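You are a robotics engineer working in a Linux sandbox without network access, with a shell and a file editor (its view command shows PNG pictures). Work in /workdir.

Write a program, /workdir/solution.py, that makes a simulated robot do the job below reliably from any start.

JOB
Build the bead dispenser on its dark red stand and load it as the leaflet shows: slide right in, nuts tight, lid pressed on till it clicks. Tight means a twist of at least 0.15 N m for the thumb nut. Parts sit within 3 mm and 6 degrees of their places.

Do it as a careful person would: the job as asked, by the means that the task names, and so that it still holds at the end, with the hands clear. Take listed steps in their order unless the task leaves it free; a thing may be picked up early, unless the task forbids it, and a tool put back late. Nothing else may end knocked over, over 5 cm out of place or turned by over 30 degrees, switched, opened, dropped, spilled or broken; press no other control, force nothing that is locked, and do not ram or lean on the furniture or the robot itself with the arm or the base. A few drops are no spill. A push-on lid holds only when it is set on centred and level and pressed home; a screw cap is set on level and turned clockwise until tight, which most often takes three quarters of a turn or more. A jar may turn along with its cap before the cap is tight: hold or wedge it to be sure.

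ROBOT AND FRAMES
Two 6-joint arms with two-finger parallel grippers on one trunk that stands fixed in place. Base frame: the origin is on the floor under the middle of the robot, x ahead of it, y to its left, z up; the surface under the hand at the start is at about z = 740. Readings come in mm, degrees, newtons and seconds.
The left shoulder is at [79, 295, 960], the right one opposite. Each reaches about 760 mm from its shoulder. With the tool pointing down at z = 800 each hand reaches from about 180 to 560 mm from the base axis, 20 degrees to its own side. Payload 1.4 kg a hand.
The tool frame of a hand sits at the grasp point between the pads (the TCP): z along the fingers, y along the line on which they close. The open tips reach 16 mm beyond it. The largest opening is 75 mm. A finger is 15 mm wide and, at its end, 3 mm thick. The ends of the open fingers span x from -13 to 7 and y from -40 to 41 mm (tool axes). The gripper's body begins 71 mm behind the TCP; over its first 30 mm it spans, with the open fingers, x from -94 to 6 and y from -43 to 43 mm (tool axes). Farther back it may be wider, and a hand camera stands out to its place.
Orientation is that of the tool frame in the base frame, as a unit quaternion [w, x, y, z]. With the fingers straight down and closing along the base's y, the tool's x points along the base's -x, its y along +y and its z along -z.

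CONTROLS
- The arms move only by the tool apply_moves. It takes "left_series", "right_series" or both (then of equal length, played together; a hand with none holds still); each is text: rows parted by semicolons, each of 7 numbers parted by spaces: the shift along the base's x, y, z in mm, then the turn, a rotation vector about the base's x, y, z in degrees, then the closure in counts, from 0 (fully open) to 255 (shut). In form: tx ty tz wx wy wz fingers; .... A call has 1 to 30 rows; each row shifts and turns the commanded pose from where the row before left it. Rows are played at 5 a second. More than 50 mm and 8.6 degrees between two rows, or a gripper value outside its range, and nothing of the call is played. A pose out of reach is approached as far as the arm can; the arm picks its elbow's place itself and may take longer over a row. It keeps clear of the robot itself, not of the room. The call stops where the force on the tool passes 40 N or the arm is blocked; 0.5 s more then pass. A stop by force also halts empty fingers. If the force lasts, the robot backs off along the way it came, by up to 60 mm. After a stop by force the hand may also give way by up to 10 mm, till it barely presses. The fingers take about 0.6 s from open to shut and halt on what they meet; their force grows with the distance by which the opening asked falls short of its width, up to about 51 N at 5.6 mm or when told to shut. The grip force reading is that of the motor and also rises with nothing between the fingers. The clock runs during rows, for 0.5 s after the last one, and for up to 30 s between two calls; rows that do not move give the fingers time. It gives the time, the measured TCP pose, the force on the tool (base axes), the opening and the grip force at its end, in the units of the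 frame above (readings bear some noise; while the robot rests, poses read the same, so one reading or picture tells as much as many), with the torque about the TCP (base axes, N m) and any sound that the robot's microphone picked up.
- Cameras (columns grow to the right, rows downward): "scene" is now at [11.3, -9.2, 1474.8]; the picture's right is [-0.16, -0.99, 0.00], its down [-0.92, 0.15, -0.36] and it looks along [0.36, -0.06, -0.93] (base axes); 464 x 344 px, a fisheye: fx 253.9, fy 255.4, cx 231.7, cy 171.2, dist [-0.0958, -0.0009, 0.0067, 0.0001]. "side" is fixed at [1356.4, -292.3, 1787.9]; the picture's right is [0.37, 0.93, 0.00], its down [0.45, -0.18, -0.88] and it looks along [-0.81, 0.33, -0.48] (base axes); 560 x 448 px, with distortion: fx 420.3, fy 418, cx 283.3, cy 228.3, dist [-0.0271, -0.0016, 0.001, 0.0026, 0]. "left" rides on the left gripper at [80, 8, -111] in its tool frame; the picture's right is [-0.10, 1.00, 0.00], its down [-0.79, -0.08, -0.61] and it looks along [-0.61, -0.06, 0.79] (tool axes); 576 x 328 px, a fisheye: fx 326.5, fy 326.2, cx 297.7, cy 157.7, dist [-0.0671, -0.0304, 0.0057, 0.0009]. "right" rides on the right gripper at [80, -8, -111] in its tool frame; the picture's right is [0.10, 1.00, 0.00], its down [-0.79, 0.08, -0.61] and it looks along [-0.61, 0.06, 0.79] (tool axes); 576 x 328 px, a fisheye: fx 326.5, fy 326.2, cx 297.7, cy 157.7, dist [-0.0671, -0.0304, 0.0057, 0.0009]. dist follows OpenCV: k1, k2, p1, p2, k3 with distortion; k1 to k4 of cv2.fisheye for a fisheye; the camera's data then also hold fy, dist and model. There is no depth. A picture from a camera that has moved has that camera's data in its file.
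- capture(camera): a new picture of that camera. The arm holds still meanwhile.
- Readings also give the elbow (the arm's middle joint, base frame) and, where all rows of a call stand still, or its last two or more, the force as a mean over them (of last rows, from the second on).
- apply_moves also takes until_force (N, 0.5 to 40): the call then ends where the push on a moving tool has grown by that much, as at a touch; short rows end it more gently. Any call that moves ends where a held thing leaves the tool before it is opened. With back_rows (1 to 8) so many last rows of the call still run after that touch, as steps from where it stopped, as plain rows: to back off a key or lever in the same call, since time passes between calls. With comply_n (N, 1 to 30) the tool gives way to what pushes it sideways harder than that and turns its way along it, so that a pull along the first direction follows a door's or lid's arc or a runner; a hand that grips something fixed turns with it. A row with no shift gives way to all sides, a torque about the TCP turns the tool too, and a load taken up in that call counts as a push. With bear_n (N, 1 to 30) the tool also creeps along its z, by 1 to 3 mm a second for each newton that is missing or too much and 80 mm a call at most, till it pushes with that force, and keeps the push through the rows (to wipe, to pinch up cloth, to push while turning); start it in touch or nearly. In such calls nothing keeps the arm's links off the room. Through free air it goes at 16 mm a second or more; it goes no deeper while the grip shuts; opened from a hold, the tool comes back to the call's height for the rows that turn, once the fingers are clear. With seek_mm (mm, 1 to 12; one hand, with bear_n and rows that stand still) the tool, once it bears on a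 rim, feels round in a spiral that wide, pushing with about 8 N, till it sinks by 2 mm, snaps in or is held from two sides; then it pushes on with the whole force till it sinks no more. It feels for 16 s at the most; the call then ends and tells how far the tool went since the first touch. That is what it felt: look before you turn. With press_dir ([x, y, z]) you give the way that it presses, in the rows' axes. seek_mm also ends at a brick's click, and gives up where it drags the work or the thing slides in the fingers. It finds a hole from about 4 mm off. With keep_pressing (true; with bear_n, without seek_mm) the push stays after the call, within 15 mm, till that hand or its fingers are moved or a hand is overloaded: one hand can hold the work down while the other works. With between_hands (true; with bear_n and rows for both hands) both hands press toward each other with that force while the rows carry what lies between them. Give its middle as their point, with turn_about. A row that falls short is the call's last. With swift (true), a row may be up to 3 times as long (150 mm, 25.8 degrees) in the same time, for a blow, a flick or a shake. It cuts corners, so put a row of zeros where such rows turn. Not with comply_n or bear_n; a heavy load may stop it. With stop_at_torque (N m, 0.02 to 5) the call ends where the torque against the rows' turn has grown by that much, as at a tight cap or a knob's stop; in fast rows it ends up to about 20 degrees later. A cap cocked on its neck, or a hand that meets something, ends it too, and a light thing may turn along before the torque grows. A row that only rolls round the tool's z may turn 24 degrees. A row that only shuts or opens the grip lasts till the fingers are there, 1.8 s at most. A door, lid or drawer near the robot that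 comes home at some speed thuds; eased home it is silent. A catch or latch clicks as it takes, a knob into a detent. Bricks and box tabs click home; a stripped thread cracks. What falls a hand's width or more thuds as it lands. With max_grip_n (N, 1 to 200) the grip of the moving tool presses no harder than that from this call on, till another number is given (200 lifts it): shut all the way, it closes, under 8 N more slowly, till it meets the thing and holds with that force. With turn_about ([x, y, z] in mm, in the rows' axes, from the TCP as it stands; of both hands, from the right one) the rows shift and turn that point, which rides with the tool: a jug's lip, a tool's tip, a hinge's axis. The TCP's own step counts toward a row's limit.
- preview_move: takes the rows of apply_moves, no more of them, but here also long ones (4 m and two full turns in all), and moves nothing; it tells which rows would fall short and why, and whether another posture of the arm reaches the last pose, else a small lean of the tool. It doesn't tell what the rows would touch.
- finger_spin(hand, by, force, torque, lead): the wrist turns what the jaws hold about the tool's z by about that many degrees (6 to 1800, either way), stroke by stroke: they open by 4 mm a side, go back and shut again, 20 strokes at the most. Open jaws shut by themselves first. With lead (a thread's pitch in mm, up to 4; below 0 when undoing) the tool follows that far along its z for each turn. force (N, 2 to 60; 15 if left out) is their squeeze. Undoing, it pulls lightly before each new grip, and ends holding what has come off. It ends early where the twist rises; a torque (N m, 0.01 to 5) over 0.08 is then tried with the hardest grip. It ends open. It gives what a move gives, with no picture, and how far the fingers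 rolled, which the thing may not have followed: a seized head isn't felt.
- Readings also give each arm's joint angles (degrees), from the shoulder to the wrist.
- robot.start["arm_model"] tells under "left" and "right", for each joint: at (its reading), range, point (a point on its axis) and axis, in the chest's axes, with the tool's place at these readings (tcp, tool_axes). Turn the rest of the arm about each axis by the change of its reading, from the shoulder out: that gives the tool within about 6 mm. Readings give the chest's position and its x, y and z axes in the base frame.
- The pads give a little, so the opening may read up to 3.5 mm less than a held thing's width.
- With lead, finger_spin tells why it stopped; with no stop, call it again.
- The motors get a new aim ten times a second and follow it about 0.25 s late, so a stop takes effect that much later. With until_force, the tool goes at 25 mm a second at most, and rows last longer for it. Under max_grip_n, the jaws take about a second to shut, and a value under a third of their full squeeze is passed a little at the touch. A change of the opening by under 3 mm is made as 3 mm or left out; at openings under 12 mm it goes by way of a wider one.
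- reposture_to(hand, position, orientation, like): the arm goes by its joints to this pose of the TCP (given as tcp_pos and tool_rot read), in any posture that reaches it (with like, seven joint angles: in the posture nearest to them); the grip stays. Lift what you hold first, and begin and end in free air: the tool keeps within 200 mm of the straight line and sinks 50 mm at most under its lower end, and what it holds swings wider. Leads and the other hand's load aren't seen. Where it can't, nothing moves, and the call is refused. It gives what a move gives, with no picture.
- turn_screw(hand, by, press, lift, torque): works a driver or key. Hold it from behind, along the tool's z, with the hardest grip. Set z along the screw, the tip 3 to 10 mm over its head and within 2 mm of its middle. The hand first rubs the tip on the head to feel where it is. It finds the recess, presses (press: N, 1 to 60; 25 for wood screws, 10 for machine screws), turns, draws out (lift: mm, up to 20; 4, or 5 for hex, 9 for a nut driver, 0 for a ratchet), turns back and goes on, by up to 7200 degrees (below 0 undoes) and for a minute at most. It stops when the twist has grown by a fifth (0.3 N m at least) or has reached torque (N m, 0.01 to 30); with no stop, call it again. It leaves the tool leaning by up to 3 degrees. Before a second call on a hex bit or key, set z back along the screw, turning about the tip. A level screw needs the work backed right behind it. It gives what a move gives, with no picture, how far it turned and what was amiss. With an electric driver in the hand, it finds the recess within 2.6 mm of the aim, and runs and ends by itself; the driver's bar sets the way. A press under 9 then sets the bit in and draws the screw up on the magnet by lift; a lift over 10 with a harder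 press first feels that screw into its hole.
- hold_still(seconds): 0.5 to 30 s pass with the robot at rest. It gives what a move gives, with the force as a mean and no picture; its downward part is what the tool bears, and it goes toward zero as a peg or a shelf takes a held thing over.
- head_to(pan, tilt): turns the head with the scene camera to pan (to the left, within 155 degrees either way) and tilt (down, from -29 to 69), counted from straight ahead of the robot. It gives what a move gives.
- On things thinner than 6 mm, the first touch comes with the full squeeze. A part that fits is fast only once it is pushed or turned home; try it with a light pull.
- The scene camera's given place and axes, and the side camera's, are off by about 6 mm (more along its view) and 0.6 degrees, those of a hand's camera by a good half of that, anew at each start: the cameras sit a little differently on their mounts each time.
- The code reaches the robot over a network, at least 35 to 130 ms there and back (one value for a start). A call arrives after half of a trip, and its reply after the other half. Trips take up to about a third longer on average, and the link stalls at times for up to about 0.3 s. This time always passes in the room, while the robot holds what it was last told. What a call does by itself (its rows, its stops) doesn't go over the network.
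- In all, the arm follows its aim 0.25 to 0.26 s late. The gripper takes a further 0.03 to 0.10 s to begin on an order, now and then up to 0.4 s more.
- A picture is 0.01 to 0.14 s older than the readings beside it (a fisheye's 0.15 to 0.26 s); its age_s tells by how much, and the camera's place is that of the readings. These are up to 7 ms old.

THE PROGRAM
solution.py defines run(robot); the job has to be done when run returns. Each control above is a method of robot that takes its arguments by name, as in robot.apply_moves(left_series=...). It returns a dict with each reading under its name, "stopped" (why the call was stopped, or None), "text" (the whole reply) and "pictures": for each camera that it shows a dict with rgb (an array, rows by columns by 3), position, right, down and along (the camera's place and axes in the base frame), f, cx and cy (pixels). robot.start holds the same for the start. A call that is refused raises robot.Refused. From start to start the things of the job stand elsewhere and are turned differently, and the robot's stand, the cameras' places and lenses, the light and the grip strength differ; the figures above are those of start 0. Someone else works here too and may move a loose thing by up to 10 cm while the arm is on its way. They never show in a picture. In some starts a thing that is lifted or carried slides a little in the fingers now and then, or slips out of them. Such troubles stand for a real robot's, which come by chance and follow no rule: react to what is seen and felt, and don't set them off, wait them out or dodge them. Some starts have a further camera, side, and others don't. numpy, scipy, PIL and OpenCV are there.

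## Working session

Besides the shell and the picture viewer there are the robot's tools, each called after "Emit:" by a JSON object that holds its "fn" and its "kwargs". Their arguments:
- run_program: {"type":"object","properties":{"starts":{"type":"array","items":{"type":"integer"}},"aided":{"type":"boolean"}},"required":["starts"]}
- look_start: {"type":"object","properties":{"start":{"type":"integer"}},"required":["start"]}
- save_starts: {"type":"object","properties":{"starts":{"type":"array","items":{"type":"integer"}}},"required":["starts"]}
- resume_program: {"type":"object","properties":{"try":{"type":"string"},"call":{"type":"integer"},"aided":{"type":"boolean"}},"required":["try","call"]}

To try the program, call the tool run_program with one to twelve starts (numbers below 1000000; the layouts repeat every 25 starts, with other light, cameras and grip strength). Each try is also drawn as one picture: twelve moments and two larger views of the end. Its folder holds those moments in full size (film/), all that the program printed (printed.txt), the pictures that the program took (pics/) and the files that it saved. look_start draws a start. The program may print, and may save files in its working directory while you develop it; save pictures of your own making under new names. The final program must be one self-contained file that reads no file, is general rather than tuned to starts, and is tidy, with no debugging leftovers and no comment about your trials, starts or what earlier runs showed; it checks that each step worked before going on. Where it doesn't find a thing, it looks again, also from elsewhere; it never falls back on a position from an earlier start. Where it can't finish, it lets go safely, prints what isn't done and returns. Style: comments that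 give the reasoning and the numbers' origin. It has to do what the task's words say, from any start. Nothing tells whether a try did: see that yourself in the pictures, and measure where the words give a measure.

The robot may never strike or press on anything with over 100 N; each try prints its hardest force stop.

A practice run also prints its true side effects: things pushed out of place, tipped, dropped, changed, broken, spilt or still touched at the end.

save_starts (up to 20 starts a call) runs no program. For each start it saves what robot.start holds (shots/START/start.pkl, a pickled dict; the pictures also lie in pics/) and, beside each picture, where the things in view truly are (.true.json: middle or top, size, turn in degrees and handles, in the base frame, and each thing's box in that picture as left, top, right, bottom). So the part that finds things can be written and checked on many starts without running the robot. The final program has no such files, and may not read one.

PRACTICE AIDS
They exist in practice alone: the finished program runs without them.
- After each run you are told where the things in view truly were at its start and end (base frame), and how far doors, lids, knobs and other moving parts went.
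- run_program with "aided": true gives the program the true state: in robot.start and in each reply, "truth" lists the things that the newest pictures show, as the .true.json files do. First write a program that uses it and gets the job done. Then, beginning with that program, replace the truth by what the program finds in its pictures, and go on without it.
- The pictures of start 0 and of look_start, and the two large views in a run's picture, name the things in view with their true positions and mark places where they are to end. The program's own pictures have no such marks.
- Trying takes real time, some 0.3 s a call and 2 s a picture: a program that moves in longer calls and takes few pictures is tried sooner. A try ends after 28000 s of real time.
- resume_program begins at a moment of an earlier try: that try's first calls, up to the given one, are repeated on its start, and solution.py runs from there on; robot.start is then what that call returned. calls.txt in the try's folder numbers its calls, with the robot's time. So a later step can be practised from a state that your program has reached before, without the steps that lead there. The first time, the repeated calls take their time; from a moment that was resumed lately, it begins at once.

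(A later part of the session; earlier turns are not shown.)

```bash
cd /workdir; cat src/i_job.py
```

```text
# -------------------------------------------------------------------- the job

class Guesses:
    """Where a hole may truly be, counted from where the pictures put it.

    They are off by about 2 mm along the line of sight and by 0.7 mm across it;
    one time in four, when little of the stand shows, by 2.5 mm to any side.
    """

    def __init__(self, arm, place):
        random, sight = np.random.default_rng(0), place[:3, 3] - (arm.hand @ arm.mount)[:3, 3]
        self.spots = random.normal(0, 0.7, (2000, 3)) + np.outer(random.normal(0, 2, 2000), sight / norm(sight))
        self.spots[::4, :2] += random.normal(0, 2.5, (500, 2))
        self.odds, self.heights, self.best = np.ones(2000), [], np.zeros(3)

    @property
    def level(self):
        """The height of the rim."""
        return max(self.heights, default=0.0)

    def missed(self, at, on_top=False):
        """A part sent to the best guess has come to rest at `at`, so the hole is over a
        millimetre from both. If it rests flat `on_top`, its height also tells the error
        along the line of sight."""
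        for spot, kept in ((at, 0.25), (self.best, 0.6)):
            self.odds *= np.maximum(kept, ramp(norm(self.spots[:, :2] - spot[:2]), 0.4, 1.5))
        self.heights += [at[2]] * bool(on_top)
        odds = self.odds
        if self.heights:
            odds = odds * (0.05 + np.exp(-0.5 * ((self.spots[:, 2] - self.level) / 0.5) ** 2))
        near = np.exp(-0.5 * (norm(self.spots[:400, None, :2] - self.spots[:, :2]) / 0.8) ** 2)
        self.best = self.spots[(near @ odds).argmax()] * [1, 1, 0]


class Job(Handler):

    def prepare(self):
        """Finds the stand, calibrates both arms on it and finds the parts."""
        for arm in self.arms.values():
            self.park(arm)
        best = Fit(None)
        for pan, tilt in ((0, 55), (-30, 55), (30, 55), (0, 42), (-50, 45), (50, 45)):
            self.robot.head_to(pan=pan, tilt=tilt)
            time.sleep(0.3)
            picture = self.robot.capture(camera="scene")["pictures"]["scene"]
            best = max(best, self.find_stand(View(picture, camera_pose(picture))), key=lambda fit: fit.score)
            print("stand", best.score, None if best.T is None else (best.T[:3, 3], yaw_of(best.T)))  # DEV
            if best.score > 0.6:
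                break
        if best.score < 0.3:
            raise Stuck("can't find the stand")
        self.stand = upright([*best.T[:2, 3], TABLE], yaw_of(best.T))
        for arm in self.arms.values():
            if not any(self.calibrate(arm) for _ in range(2)):
                raise Stuck(f"the {arm.side} camera can't make out the stand")
            print(arm.side, "mount", difference(arm.mount, arm.nominal), "off", arm.errors)  # DEV
        self.search()

    def insert(self, arm, goal, entry, depth, lever=0.0):
        """Gets the held part, which hovers there, past the rim `entry` mm above its place.

        It is lined up and sent `depth` mm farther. The arm gives, so if it lands
        on the rim it just stays there. It is then circled a little, and if that
        doesn't help, lifted and tried again where the hole now most likely is.
        """
        rim = shifted(goal, entry * UP)
        guesses, aim = Guesses(arm, rim), rim
        for _ in range(10):
            self.line_up(arm, shifted(aim, 5 * UP), lever)
            low = self.lower(arm, shifted(aim, -depth * UP))
            for circled in (False, True):
                if circled:
                    turns = np.arange(1, 15) * np.pi / 3.5
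                    arm.go(*[nudged(low, [r * np.cos(t), r * np.sin(t), 0, 0, 0, (lever > 0) * np.sin(1.5 * t)]) @ inv(arm.grasp)
                             for r, t in zip(np.linspace(1, 2.5, 14), turns)], low @ inv(arm.grasp))
                    self.lower(arm, shifted(aim, -depth * UP))
                self.check_grasp(arm, self.look(arm))
                at = difference(arm.held.T, rim)[:3]
                if lever:
                    at[2] = apply(arm.held.T, arm.held.balls()[:, :3] * [1, 1, 0])[:, 2].max() - rim[2, 3]
                print("  PECK", difference(aim, rim)[:2], circled, "at", at, arm.reply[arm.side + "_force"], self.true_error(arm.held))  # DEV
                # In the hole a part gets at least 4 mm lower than on the rim.
                if at[2] < guesses.level - 2.7 and norm(at[:2]) < 4:
                    return
                guesses.missed(at, arm.held.kind == "nut" and norm(at[:2]) < 4)
            aim = shifted(rim, guesses.best)
            arm.bias[:] = 0
            self.carry(arm, shifted(arm.held.T, (6 - at[2]) * UP))
        raise Lost(self.put_back(arm), "it didn't go in, and needs a new grip")

    def confirm(self, arm, part, place, within=2.5):
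        """Whether a part shows in its place, from where the hand is or from other sides.

        A seated part shows up to 2 mm off and one that is perched on a rim 3 mm
        or more, so all clear views count, and not just the best.
        """
        doubt, others, errors = [2, 2, 1, 2, 2, 0.01 if part.kind in ROUND else 2], self.others(part), []
        for turn in (None, 35, -35, 0, 70, -70):
            if turn is not None and not self.look_at(arm, place[:3, 3], turn):
                continue
            fit = self.look(arm).fit(part.shape, place, doubt, others, 5.5)
            error = difference(fit.T, place)
            print("  left", part.kind, round(fit.score, 2), fit.count, error, self.true_error(Part(part.kind, fit.T)))  # DEV
            if fit.score > 0.35 and fit.count >= 25 and not arm.view.hidden(part.shape, place, others):
                errors.append(max(norm(error[:3]) / within, norm(error[3:]) / 4.5))
                if np.mean(errors) < 1:
                    return True
        return False

    def leave(self, arm, place):
        """Lets go. Gives the part if it stays in its place, else notes where it is."""
        part = arm.held
        self.let_go(arm)
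        if self.confirm(arm, part, place):
            part.T, part.done = place, True
            return part
        doubt = [6, 6, 6, 8, 8, 0.01 if part.kind in ROUND else 6]
        fit = arm.view.fit_around(part.shape, place, doubt, (-8, 0, 8), self.others(part), 8)
        if fit.score < 0.5:
            raise Lost(part, "it didn't stay in its place")
        part.T = fit.T
        self.inspect(part)
        return None

    def merge(self, part):
        """From now on a fitted part counts toward the stand's outline."""
        self.stand_shape = self.stand_shape.joined(part.shape, apply(inv(self.stand), part.T[:3, 3]))
        part.shape = None

    def fit_slide(self):
        # It is lowered in 5 mm short of the channel's end, and pushed 5 mm past it.
        arm, goal = self.fetch("slide", [self.on_stand(SLIDE_HOME + 5, 0, CHANNEL_FLOOR)])
        self.bring(arm, shifted(goal, 27 * UP))
        self.insert(arm, goal, BLOCK_TOP - CHANNEL_FLOOR, 7, lever=60)
        self.carry(arm, goal)
        for x in (-5, -2.5):
            self.carry(arm, self.on_stand(SLIDE_HOME + x, 0, CHANNEL_FLOOR))
        part = self.leave(arm, self.on_stand(SLIDE_HOME, 0, CHANNEL_FLOOR))
        if part:
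            self.merge(part)
        return part

    def fit_cover(self):
        arm, goal = self.fetch("cover", [self.on_stand(0, 0, BLOCK_TOP, yaw) for yaw in (0, 180)])
        self.bring(arm, shifted(goal, 21 * UP))
        self.insert(arm, goal, STUD_TOP - BLOCK_TOP, 7, lever=53)
        self.carry(arm, shifted(goal, -2 * UP))
        part = self.leave(arm, goal)
        if part:
            self.merge(part)
        return part

    def fit_nut(self, stud):
        """Sets a nut on a stud, where it sinks freely by 5 mm, and screws it down."""
        place = self.on_stand(*stud, COVER_TOP)
        arm, goal = self.fetch("nut", [place])
        self.bring(arm, shifted(goal, 15 * UP))
        self.insert(arm, goal, STUD_TOP - COVER_TOP, 8)
        self.carry(arm, shifted(goal, (NUT_STARTED - 2) * UP))
        nut = self.leave(arm, shifted(place, NUT_STARTED * UP))
        if nut:
            nut.T = place
            if not any(self.tighten(nut) for _ in range(3)):
                raise Stuck("a nut doesn't get tight")
            self.merge(nut)
        return nut

    def stroke_range(self, nut):
        """The arm and lean that can swing farthest about a nut, and the ends of that swing."""
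        best = (-np.inf,)
        for arm in self.arms.values():
            cost = grip_costs(arm, "nut", nut.T, self.obstacles(nut), spare=5)
            for lean in LEANS[LEANS >= 0]:
                free = np.tile(cost[:, LEANS == lean].ravel() - lean / 10 < 4, 2)
                for i, yaw in enumerate(YAWS):
                    n = np.argmin(np.r_[free[i:i + 25], False])
                    if n > 4 and n - lean / 8 > best[0]:
                        best = n - lean / 8, arm, lean, yaw, YAWS[i] + 5 * (n - 1)
        if len(best) == 1:
            raise Stuck("no hand can turn the nut")
        return best[1:]

    def tighten(self, nut):
        """Turns a nut clockwise, stroke by stroke, until it resists with over 0.2 N m.

        The hand leans, so it swings about the stud instead of rolling its wrist.
        A free nut reads only the joints' friction, about 0.07 N m. On a seated
        one the pads slip over the knurl, and the twist swings between next to
        nothing and 0.4 to 0.7 N m. So near the end of the thread, which takes 6
        turns, it is read every 6 degrees, and three high readings mean tight.
        """
        arm, lean, low, high = self.stroke_range(nut)
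        print("TIGHTEN", arm.side, lean, low, high)  # DEV

        def at(yaw, above):
            return shifted(grip_pose("nut", nut.T, yaw, lean), above * UP)

        def twist_felt():
            return arm.reply[arm.side + "_ft_torque"][2]

        yaw, turns, free, hard, wary = (low + high) / 2, 0.0, [0.1], 0, True
        arm.closure = closure_for(32)
        self.sight(arm, at(yaw, 35))
        self.follow(arm, at(yaw, 30))
        self.look(arm)
        arm.go(at(yaw, 3))
        self.look(arm)
        while hard < 3 and turns < 10:
            arm.go(*[at(a, 2) for a in np.linspace(yaw, high, 5)], step=36)
            arm.resync(0.4)
            arm.jaws(0, max_grip_n=200)
            if arm.opening < 15:
                break
            hard, limit = 0, np.median(free) + 0.21
            if wary or turns > 5.7:
                for yaw in np.arange(high - 6, low - 1, -6):
                    arm.go(at(yaw, 1), step=15)
                    hard += twist_felt() > limit
                    print("     tq", yaw, twist_felt(), arm.opening)  # DEV
                    if hard == 3 or arm.opening < 15:
                        break
                wary = hard > 0
            else:
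                stopped = arm.go(*[at(a, 1) for a in np.linspace(high, low, 5)], step=28, stop_at_torque=0.3)
                yaw = low + wrap(yaw_of(arm.hand @ inv(at(low, 0))))
                wary = bool(stopped) or twist_felt() > limit - 0.08
                free += [twist_felt()] * (not wary)
            turns += max(high - yaw, 20) / 360
            print("  turn", round(high - yaw), round(turns, 1), hard, arm.opening, arm.reply[arm.side + "_ft_torque"], arm.reply[arm.side + "_force"], (arm.reply["stopped"] or "")[:60])  # DEV
            arm.jaws(32)
        arm.jaws(32)
        arm.go(at(yaw, HOVER))
        # Should it resist early, a picture has to show that it is down on the cover.
        return hard == 3 and (turns > 5.5 or self.confirm(arm, nut, nut.T))

    def fit_cup(self):
        place = self.on_stand(*RING, BOARD_TOP)
        arm, goal = self.fetch("cup", [place])
        # The fingertips have to stay above the ring.
        hand = inv(arm.grasp)
        if hand[2, 3] - tip_depth(180 - tilt_of(hand)) < RING_TOP - BOARD_TOP - 0.5:
            raise Lost(self.put_back(arm), "it rode up in the fingers, and needs a new grip")
        # On its way down it passes within a millimetre of the chute's lip, 26 mm up.
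        outward = -0.8 * self.stand[:3, 1]
        self.bring(arm, shifted(goal, 30 * UP))
        self.line_up(arm, shifted(goal, 30 * UP + outward))
        self.carry(arm, shifted(goal, 12 * UP + outward))
        self.insert(arm, goal, RING_TOP - BOARD_TOP, 8)
        return self.leave(arm, goal)

    def fit_tube(self):
        arm, goal = self.fetch("tube", [self.on_stand(0, 0, COVER_TOP)])
        self.bring(arm, shifted(goal, 20 * UP))
        self.insert(arm, goal, SOCKET_TOP - COVER_TOP, 7)
        self.lower(arm, shifted(goal, -3 * UP))
        return self.leave(arm, goal)

    @property
    def tube(self):
        return next(part for part in self.parts if part.kind == "tube")

    def over_tube(self, arm, goal):
        """Brings the held part above `goal`, and gives that pose set right by the
        tube's mouth: the tube has a degree or two of play in its socket."""
        self.bring(arm, shifted(goal, 10 * UP))
        tube, mouth = self.tube, [0, 0, TUBE_TOP - COVER_TOP]
        fit = arm.view.fit(tube.shape, tube.T, [0.8, 0.8, 0.7, 0.8, 0.8, 0.01], self.others(tube), 5.5)
        print("  mouth", round(fit.score, 2), fit.count, apply(fit.T, mouth) - apply(tube.T, mouth))  # DEV
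        return shifted(goal, apply(fit.T, mouth) - apply(tube.T, mouth)) if fit.score > 0.3 else goal

    def load_bead(self):
        arm, goal = self.fetch("bead", [self.on_stand(0, 0, TUBE_TOP + 2)])
        # Opening fingers would catch the tube's rim, so their tips stay 6 mm above it.
        hand = goal @ inv(arm.grasp)
        tips = hand[2, 3] - tip_depth(180 - tilt_of(hand)) - TABLE - TUBE_TOP
        goal = self.over_tube(arm, shifted(goal, max(0, 6 - tips) * UP))
        bead = arm.held
        try:
            self.line_up(arm, goal)
            self.let_go(arm)
        except Lost:
            # The mouth is 5 mm wider than a bead all round, so one that slips here falls in.
            if norm(bead.T[:2, 3] - goal[:2, 3]) > 5:
                raise
        bead.T, bead.done, bead.shape = self.on_stand(0, 0, CHANNEL_FLOOR), True, None
        if not self.confirm(arm, self.tube, self.tube.T, 4):
            raise Stuck("the tube is no longer in its socket")
        return bead

    def count_beads(self):
        """Checks that the tube holds all three beads, and loads any that went astray."""
        if self.third_bead_shows():
            return True
        counted = next(part for part in self.parts if part.kind == "bead" and part.done)
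        self.parts.remove(counted)
        try:
            self.search([self.stand[:3, 3]], strict=True)
        except Stuck:
            print("The top bead doesn't show in the tube, but none lies about either.")
            self.parts.append(counted)
            return True
        self.attempt(self.load_bead)
        return False

    def third_bead_shows(self):
        """Whether the pile of beads reaches above the socket, which takes all three.

        From 15 degrees above, the purple cover isn't in the background. The milky
        wall pales the bead, so its colour is compared with that higher up.
        """
        top = apply(self.stand, [0, 0, CHANNEL_FLOOR + 5 * BEAD + 3])
        for turn, arm in itertools.product((0, 35, -35), self.nearest_first(top)):
            if self.look_at(arm, top, turn, ((240, 15), (300, 15), (380, 15))):
                view = self.look(arm)
                bead, empty = (view.at(view.looks[PURPLE], top + circle(3, z, n=8)[:, :3]).mean() for z in (0, 30))
                print("  PILE", arm.side, turn, round(bead, 2), round(empty, 2))  # DEV
                if bead > empty + 0.3:
                    return True
        return False

    def fit_lid(self):
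        """Presses the lid on until it clicks, which takes about 13 N."""
        arm, goal = self.fetch("lid", [self.on_stand(0, 0, LID_HOME)])
        goal = self.over_tube(arm, goal)
        # The push drives a leaning hand outward, at 45 degrees by over a millimetre.
        guesses, drift = Guesses(arm, goal), 1.7 * arm.hand[:3, 2] * [1, 1, 0]
        for _ in range(10):
            aim = shifted(goal, guesses.best - drift)
            self.line_up(arm, shifted(aim, 11 * UP))
            self.lower(arm, shifted(aim, -2 * UP))
            # On the tube's rim it stays 5.8 mm up; over it, it sinks to the catch.
            at = difference(arm.hand @ arm.grasp, goal)[:3]
            print("  PECK", difference(aim, goal)[:2], "at", at, self.true_error(arm.held))  # DEV
            if at[2] < 4.5 and "snap" not in arm.reply["text"]:
                self.lower(arm, shifted(aim, -36 * UP), 32)
            if "snap" in arm.reply["text"]:
                lid = arm.held
                self.let_go(arm)
                if not self.confirm(arm, lid, goal, 4):
                    raise Stuck("the lid clicked, but doesn't show on the tube")
                return lid
            guesses.missed(at)
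            arm.bias[:] = 0
        raise Lost(self.put_back(arm), "it didn't click, and needs a new grip")

    def attempt(self, step):
        """Repeats a step until it has worked; a lost part is searched for first."""
        for _ in range(6):
            try:
                if step():
                    return
            except Lost as trouble:
                print("Looking again for the", trouble)
                self.look_again(trouble.part)
        raise Stuck("it went wrong six times")

    def withdraw(self):
        """Sets down what a hand still holds, and parks both hands."""
        moves = [functools.partial(self.put_back, arm) for arm in self.arms.values() if arm.held]
        for move in moves + [functools.partial(self.park, arm) for arm in self.arms.values()]:
            try:
                move()
            except (Lost, Stuck, self.robot.Refused) as trouble:
                print(f"Trouble while withdrawing ({trouble}).")


def run(robot):
    job = Job(robot)
    steps = [("slide", job.fit_slide), ("cover", job.fit_cover)]
    steps += [(f"nut {n}", functools.partial(job.fit_nut, stud)) for n, stud in enumerate(STUDS, 1)]
    steps += [("catch cup", job.fit_cup), ("tube", job.fit_tube)]
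    steps += [(f"bead {n}", job.load_bead) for n in (1, 2, 3)]
    steps += [("count of the beads", job.count_beads), ("lid", job.fit_lid)]
    try:
        job.prepare()
        while steps:
            print("STEP", steps[0][0], job.arms["left"].reply["clock"])  # DEV
            job.attempt(steps[0][1])
            steps.pop(0)
        print("Done: the dispenser is built and loaded.")
    except (Stuck, robot.Refused, np.linalg.LinAlgError) as trouble:
        print(f"Stopped ({trouble}). Not done:", ", ".join(name for name, _ in steps))
    job.withdraw()
```

```bash
cd /workdir; cat dev/wrap.py dev/main.py dev/brief.py; awk 'length>110{print FILENAME":"FNR": "length}' src/*.py | wc -l; grep -v '# DEV$' src/*.py | awk -F: '{l=length($0)-length($1)-1; if (l>110) print l" "$0}' | cut -c1-200
```

```text
# ---- dev harness
import pickle, os, time, traceback
np.set_printoptions(precision=2,suppress=True,linewidth=170)
class Logged:
    def __init__(s,robot,replay=None):
        s._r=robot; s.Refused=robot.Refused; s.start=robot.start; s.log=[('start',{},s._pack(robot.start))]; s.truth=robot.start.get('truth')
    def _pack(s,r):
        r=dict(r)
        if 'pictures' in r:
            r['pictures']={k:dict(p,rgb=cv2.imencode('.png',p['rgb'])[1].tobytes()) for k,p in r['pictures'].items()}
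        return r
    def __getattr__(s,name):
        def call(**kw):
            try: r=getattr(s._r,name)(**kw)
            except s.Refused as e:
                s.log.append((name,kw,('refused',str(e)))); print('REFUSED',name,e); raise
            s.log.append((name,kw,s._pack(r)))
            if 'truth' in r: s.truth=r['truth']
            return r
        return call
    def note(s,k,v): s.log.append(('note',k,v))
    def save(s): pickle.dump(s.log,open('log.pkl','wb'))

KIND={'dispenser slide':'slide','dispenser cover':'cover','dispenser tube':'tube','catch cup':'cup','gumball bead':'bead','thumb nut':'nut','dispenser lid':'lid','bead rest':'rest'}
HH={'nut':7,'tube':41,'lid':6.5,'cup':9.3,'cover':10.4,'slide':18.5,'bead':9.7}
def _true_error(c,part):
    """believed minus true in the stand frame (needs the stand's true place from tmp/true_stands.json), then true tilt"""
    R=c.robot
    if not R.truth: return ''
    import json
    TS=json.load(open('/workdir/tmp/true_stands.json'))
    t=min(TS,key=lambda t:norm(np.subtract(t[:2],c.stand[:2,3])))
    if norm(np.subtract(t[:2],c.stand[:2,3]))>22: return ''
    S=upright([*t[:2],TABLE],t[2]); P=apply(inv(c.stand)@part.T,[0,0,HH[part.kind]])
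    L=[(P-apply(inv(S),t['centre']),t['tilt']) for t in R.truth if KIND.get(t['name'])==part.kind]
    if not L: return ''
    e,tilt=min(L,key=lambda e:norm(e[0])); return f'TRUE {e.round(1)} tilt {tilt}'
Handler.true_error=_true_error
_run=run
def run(robot):
    import contextlib,sys
    cv2.setNumThreads(1)
    if type(robot).__name__!='Fake':
        import resource; resource.setrlimit(resource.RLIMIT_DATA,(1500<<20,1500<<20))
    if type(robot).__name__!='Fake' and robot.start['clock']>0:
        pics={k:robot.capture(camera=k)['pictures'][k] for k in SIDE}
        class P:
            def __getattr__(s,n,r=robot): return getattr(r,n)
        start=dict(robot.hold_still(seconds=.5),pictures=pics); robot=P(); robot.start=start
    R=Logged(robot)
    import builtins
    globals()['print']=lambda *a,**k: builtins.print(*a,f'#{len(R.log)-1}',**k)
    with open('out.txt','w',buffering=1) as f, contextlib.redirect_stdout(sys.stdout if type(robot).__name__=='Fake' else f):
        try: _run(R)
        except Exception: traceback.print_exc(file=sys.stdout)
        print('cpu',time.process_time())
    R.save()
"""brief.py RUN.. : one line per step, flags for trouble."""
import sys,re
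for run in sys.argv[1:]:
    print('==',run); cur=None; out=[]
    for l in open(run+'/out.txt'):
        w=l.split()
        if not w: continue
        if w[-1][0]=='#': w=w[:-1]; l=l[:l.rfind('#')]
        if l.startswith('STEP'): out.append([' '.join(w[1:-1])+':']); continue
        if not out: out.append(['prep:'])
        o=out[-1]
        if l.startswith('TAKE'): o.append(f'{w[2][0]}{w[3]}/{w[4]}')
        elif l.startswith('ASIDE'): o.append('ASIDE')
        elif l.startswith('TIGHTEN'): o.append(f'T({w[1][0]}{w[2]})'); o.append('')
        elif w[0]=='turn': o[-1]=f'{w[2]}t,{w[3]}h'
        elif w[0]=='PECK':
            if o[-1].startswith('peck'): o[-1]='peck%d'%(int(o[-1][4:])+1)
            else: o.append('peck1')
        elif w[0]=='left' and w[1]!='mount': o.append(f'c{w[2]}')
        elif w[0]=='PILE': o.append(f'pile{w[3]}')
        elif w[0]=='low' and o[0]=='lid:':
            f=l.strip().rstrip(']').split()[-1]
            if o[-1].startswith('F'): o[-1]='F'+f
            else: o.append('F'+f)
        elif w[0]=='WIDE': o.append('wide')
        elif w[0]=='LAG': o.append('LAG')
        elif re.match('Looking|Stopped|Done|Trace|The top|Trouble|REFUSED|[A-Za-z]*Error',l): o.append('<'+l.strip().replace('Looking again for the ','')[:70]+'>')
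    print(' | '.join(' '.join(o) for o in out if len(o)>1))
53
118 src/b_shapes.py:    return Shape().round(CLEAR, 13.8, 0, 70.9).round(WHITE, 20, 70.9, 76.2).round(WHITE, 17.4, 76.2, 82).rim(14.9, 82)
113 src/c_vision.py:        return edges, np.concatenate([solids @ local, around[0]]), np.array(colours + around[1] + [NOTHING]), own
113 src/c_vision.py:        """Whether the loose parts among `others`, which start with the stand, hide much of a shape's outline."""
118 src/c_vision.py:        seen, whole = (len(self.visible_edges(shape, T, self.surroundings(some))[0]) for some in (others, others[:1]))
124 src/c_vision.py:        around, prior = self.surroundings(others), np.linalg.inv(doubt if np.ndim(doubt) > 1 else np.diag(np.square(doubt)))
119 src/d_arm.py:        poses = [nudged(A, d * t) if straight else forward(side, qa + (qb - qa) * t) for t in np.linspace(0, 1, n + 1)]
113 src/d_arm.py:            found = [w @ difference(self.model(q, errors) @ seen, stand) for q, seen, stand, w in self.sightings]
114 src/d_arm.py:        return np.minimum(np.minimum(q - JOINT_LOW, JOINT_HIGH - q).min(-1), np.minimum(q[..., 2] - 24, room) / 3)
111 src/d_arm.py:            if np.hypot(norm(error[:2]), lever * np.radians(error[5])) < within and abs(error[2]) < 2 * within:
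117 src/f_cell.py:        r, top = {"nut": (11, 14), "cup": (22, 18.6), "tube": (20, 82), "bead": (10, 20), "lid": (21, 13)}[self.kind]
114 src/f_cell.py:        return [(self.stand_shape, self.stand)] + [(p.shape, p.T) for p in self.parts if p not in but and p.shape]
118 src/f_cell.py:        if fit.count < (12 if arm.anchored else 40) or fit.score < (0.4 if arm.anchored and fit.count > 50 else 0.55):
121 src/f_cell.py:        changes = np.array(list(itertools.product((0, -50, -100, -150), (0, -60, 60), (0, 40, -30), (0, 13, 26))), float)
120 src/f_cell.py:        options = pose(hand[:3, 3] + changes[:, :3] @ level.T, rot(np.outer(changes[:, 3], level[:, 1])) @ hand[:3, :3])
111 src/f_cell.py:            spots = (self.viewpoint(arm, target, d, e, turn * share) for d, e in choices for share in (1, 0.6))
114 src/f_cell.py:                    fit = view.fit(self.stand_shape, upright([p[0], p[1], TABLE], yaw), [20, 20, 3, 0.3, 0.3, 15])
118 src/g_find.py:    free = sample(cv2.erode(np.float32(free), np.ones((2, 2))), uv / 4) * view.lens.shows(local) * (norm(local) < 600)
124 src/g_find.py:    look = -mapped(view.looks[PURPLE] + view.looks[GREEN] + view.looks[RED]) if plain else mapped(view.looks[colour]) * free
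114 src/g_find.py:        dark = view.at(view.looks[DARK], apply(fit.T, np.vstack([NUT_TOP * UP, circle(7, NUT_TOP, n=12)[:, :3]])))
118 src/g_find.py:    return fit.score * ramp(inside - 0.5 * outside, 0, 0.8 if kind == "cup" else 0.5 if kind in ROUND else 0.3), share
122 src/g_find.py:        return [self.resting(view, point, yaw + turn) for point, yaw in hints(view, self.stand, TOPS[kind], self.others())
118 src/g_find.py:        poses = [upright([*point[:2], deck[2, 3]], yaw + turn) for point, yaw in hints(view, deck, TOPS[kind], [], 90)
112 src/g_find.py:        for rating, T in sorted((p for view in views for p in memory[view, kind, fallen]), key=lambda p: -p[0]):
111 src/g_find.py:            if rating > 0.12 and len(found) < 6 and all(norm(T[:3, 3] - other[:3, 3]) > 14 for other in taken):
113 src/g_find.py:            for rating, T in sorted(found, key=lambda p: 0.2 * (tilt_of(p[1]) > 30) - p[0])[:self.missing(kind)]:
114 src/g_find.py:                if rating > least and all(norm(T[:3, 3] - p.T[:3, 3]) > 14 for p in self.parts if p.kind == kind):
117 src/g_find.py:            seen = (view.at(free, points, 4) > 0.5) & view.lens.shows(local) & (norm(local) < 500) & (self.bare <= 0)
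123 src/g_find.py:                unsure = self.identify(views, 0.45 if strict or count < 14 else 0.33 if count < 20 else 0.25, memory, lost)
123 src/g_find.py:            if len(views) < 3 and self.look_at(arm, middle, turn, ((200, 40), (200, 60), (240, 70), (320, 45), (400, 35))):
134 src/g_find.py:            options = [[view.fit_around(part.shape, toppled("nut", middle, turn, tilt), [3, 3, 2, 1, 1, 8], shifts, self.others(part))
118 src/g_find.py:            middle = np.average([apply(fit.T, half * UP) for fit in fits], 0, [fit.score ** 2 + 1e-6 for fit in fits])
117 src/g_find.py:            part.T = levelled("nut", pose(middle, max(fits, key=lambda fit: fit.score).T[:3, :3]) @ pose(-half * UP))
122 src/h_handle.py:        sight = apply(grip_pose(part.kind, T, YAWS[:, None], LEANS), np.outer(np.linspace(0.3, 0.8, 6), arm.mount[:3, 3]))
124 src/h_handle.py:                    turn = grip_pose("bead", goal, YAWS[k], LEANS[m]) @ inv(grip_pose("bead", np.eye(4), YAWS[i], LEANS[j]))
120 src/h_handle.py:                                twist(np.r_[0, 0, 0, rotvec(turn[:3, :3])], apply(goal, BEAD * UP)) @ pose(goal[:3, 3]))
114 src/h_handle.py:        room = 8 * cv2.distanceTransform(np.uint8(self.bare >= 0).reshape(grid.shape[:2]), cv2.DIST_L2, 3).ravel()
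113 src/h_handle.py:        puts = {arm: np.min([self.costs(arm, part, goal, 4) for goal in goals], 0) for arm in self.arms.values()}
121 src/h_handle.py:            room = (gaps(apply(poses, balls[:, :3]), prisms + self.clutter(spot, 170), table=False) - balls[:, 3]).min(1)
112 src/h_handle.py:                best = min(best, Plan(cost + onward[k], arm, YAWS[i], LEANS[j], poses[k]), key=lambda p: p.cost)
127 src/h_handle.py:            doubt = np.diag(np.square([5, 5, 4 if part.kind == "bead" else 2, 0.4, 0.4, turn] if flat else [5, 5, 4, 4, 4, 5]))
131 src/h_handle.py:        if sum([like > 0.25, fit.score > 0.5, norm(difference(fit.T, part.T)[:3]) < 10]) < 2 or fit.score < 0.35 or fit.count < 10:
133 src/h_handle.py:            wide = view.fit_around(part.shape, part.T, [3, 3, 3, 3 * tilt, 3 * tilt, 2 * turn], (-8, -4, 0, 4, 8), others, 8, centre)
115 src/h_handle.py:            detour, other = min(((self.plan_aside(p, goals), p) for p in loose), key=lambda option: option[0].cost)
129 src/h_handle.py:        ends = [np.inf if T is None else tilt_of(T) / 3 + (180 - tilt_of(T @ inv(grasp))) / 7 for T, grasp in zip(rests, grasps)]
121 src/h_handle.py:            cost = ends + grip_costs(arm, part.kind, part.T, self.obstacles(part), self.clutter(part.T[:3, 3]), 7, leans)
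112 src/i_job.py:        self.spots = random.normal(0, 0.7, (2000, 3)) + np.outer(random.normal(0, 2, 2000), sight / norm(sight))
129 src/i_job.py:                    arm.go(*[nudged(low, [r * np.cos(t), r * np.sin(t), 0, 0, 0, (lever > 0) * np.sin(1.5 * t)]) @ inv(arm.grasp)
115 src/i_job.py:                bead, empty = (view.at(view.looks[PURPLE], top + circle(3, z, n=8)[:, :3]).mean() for z in (0, 30))
```

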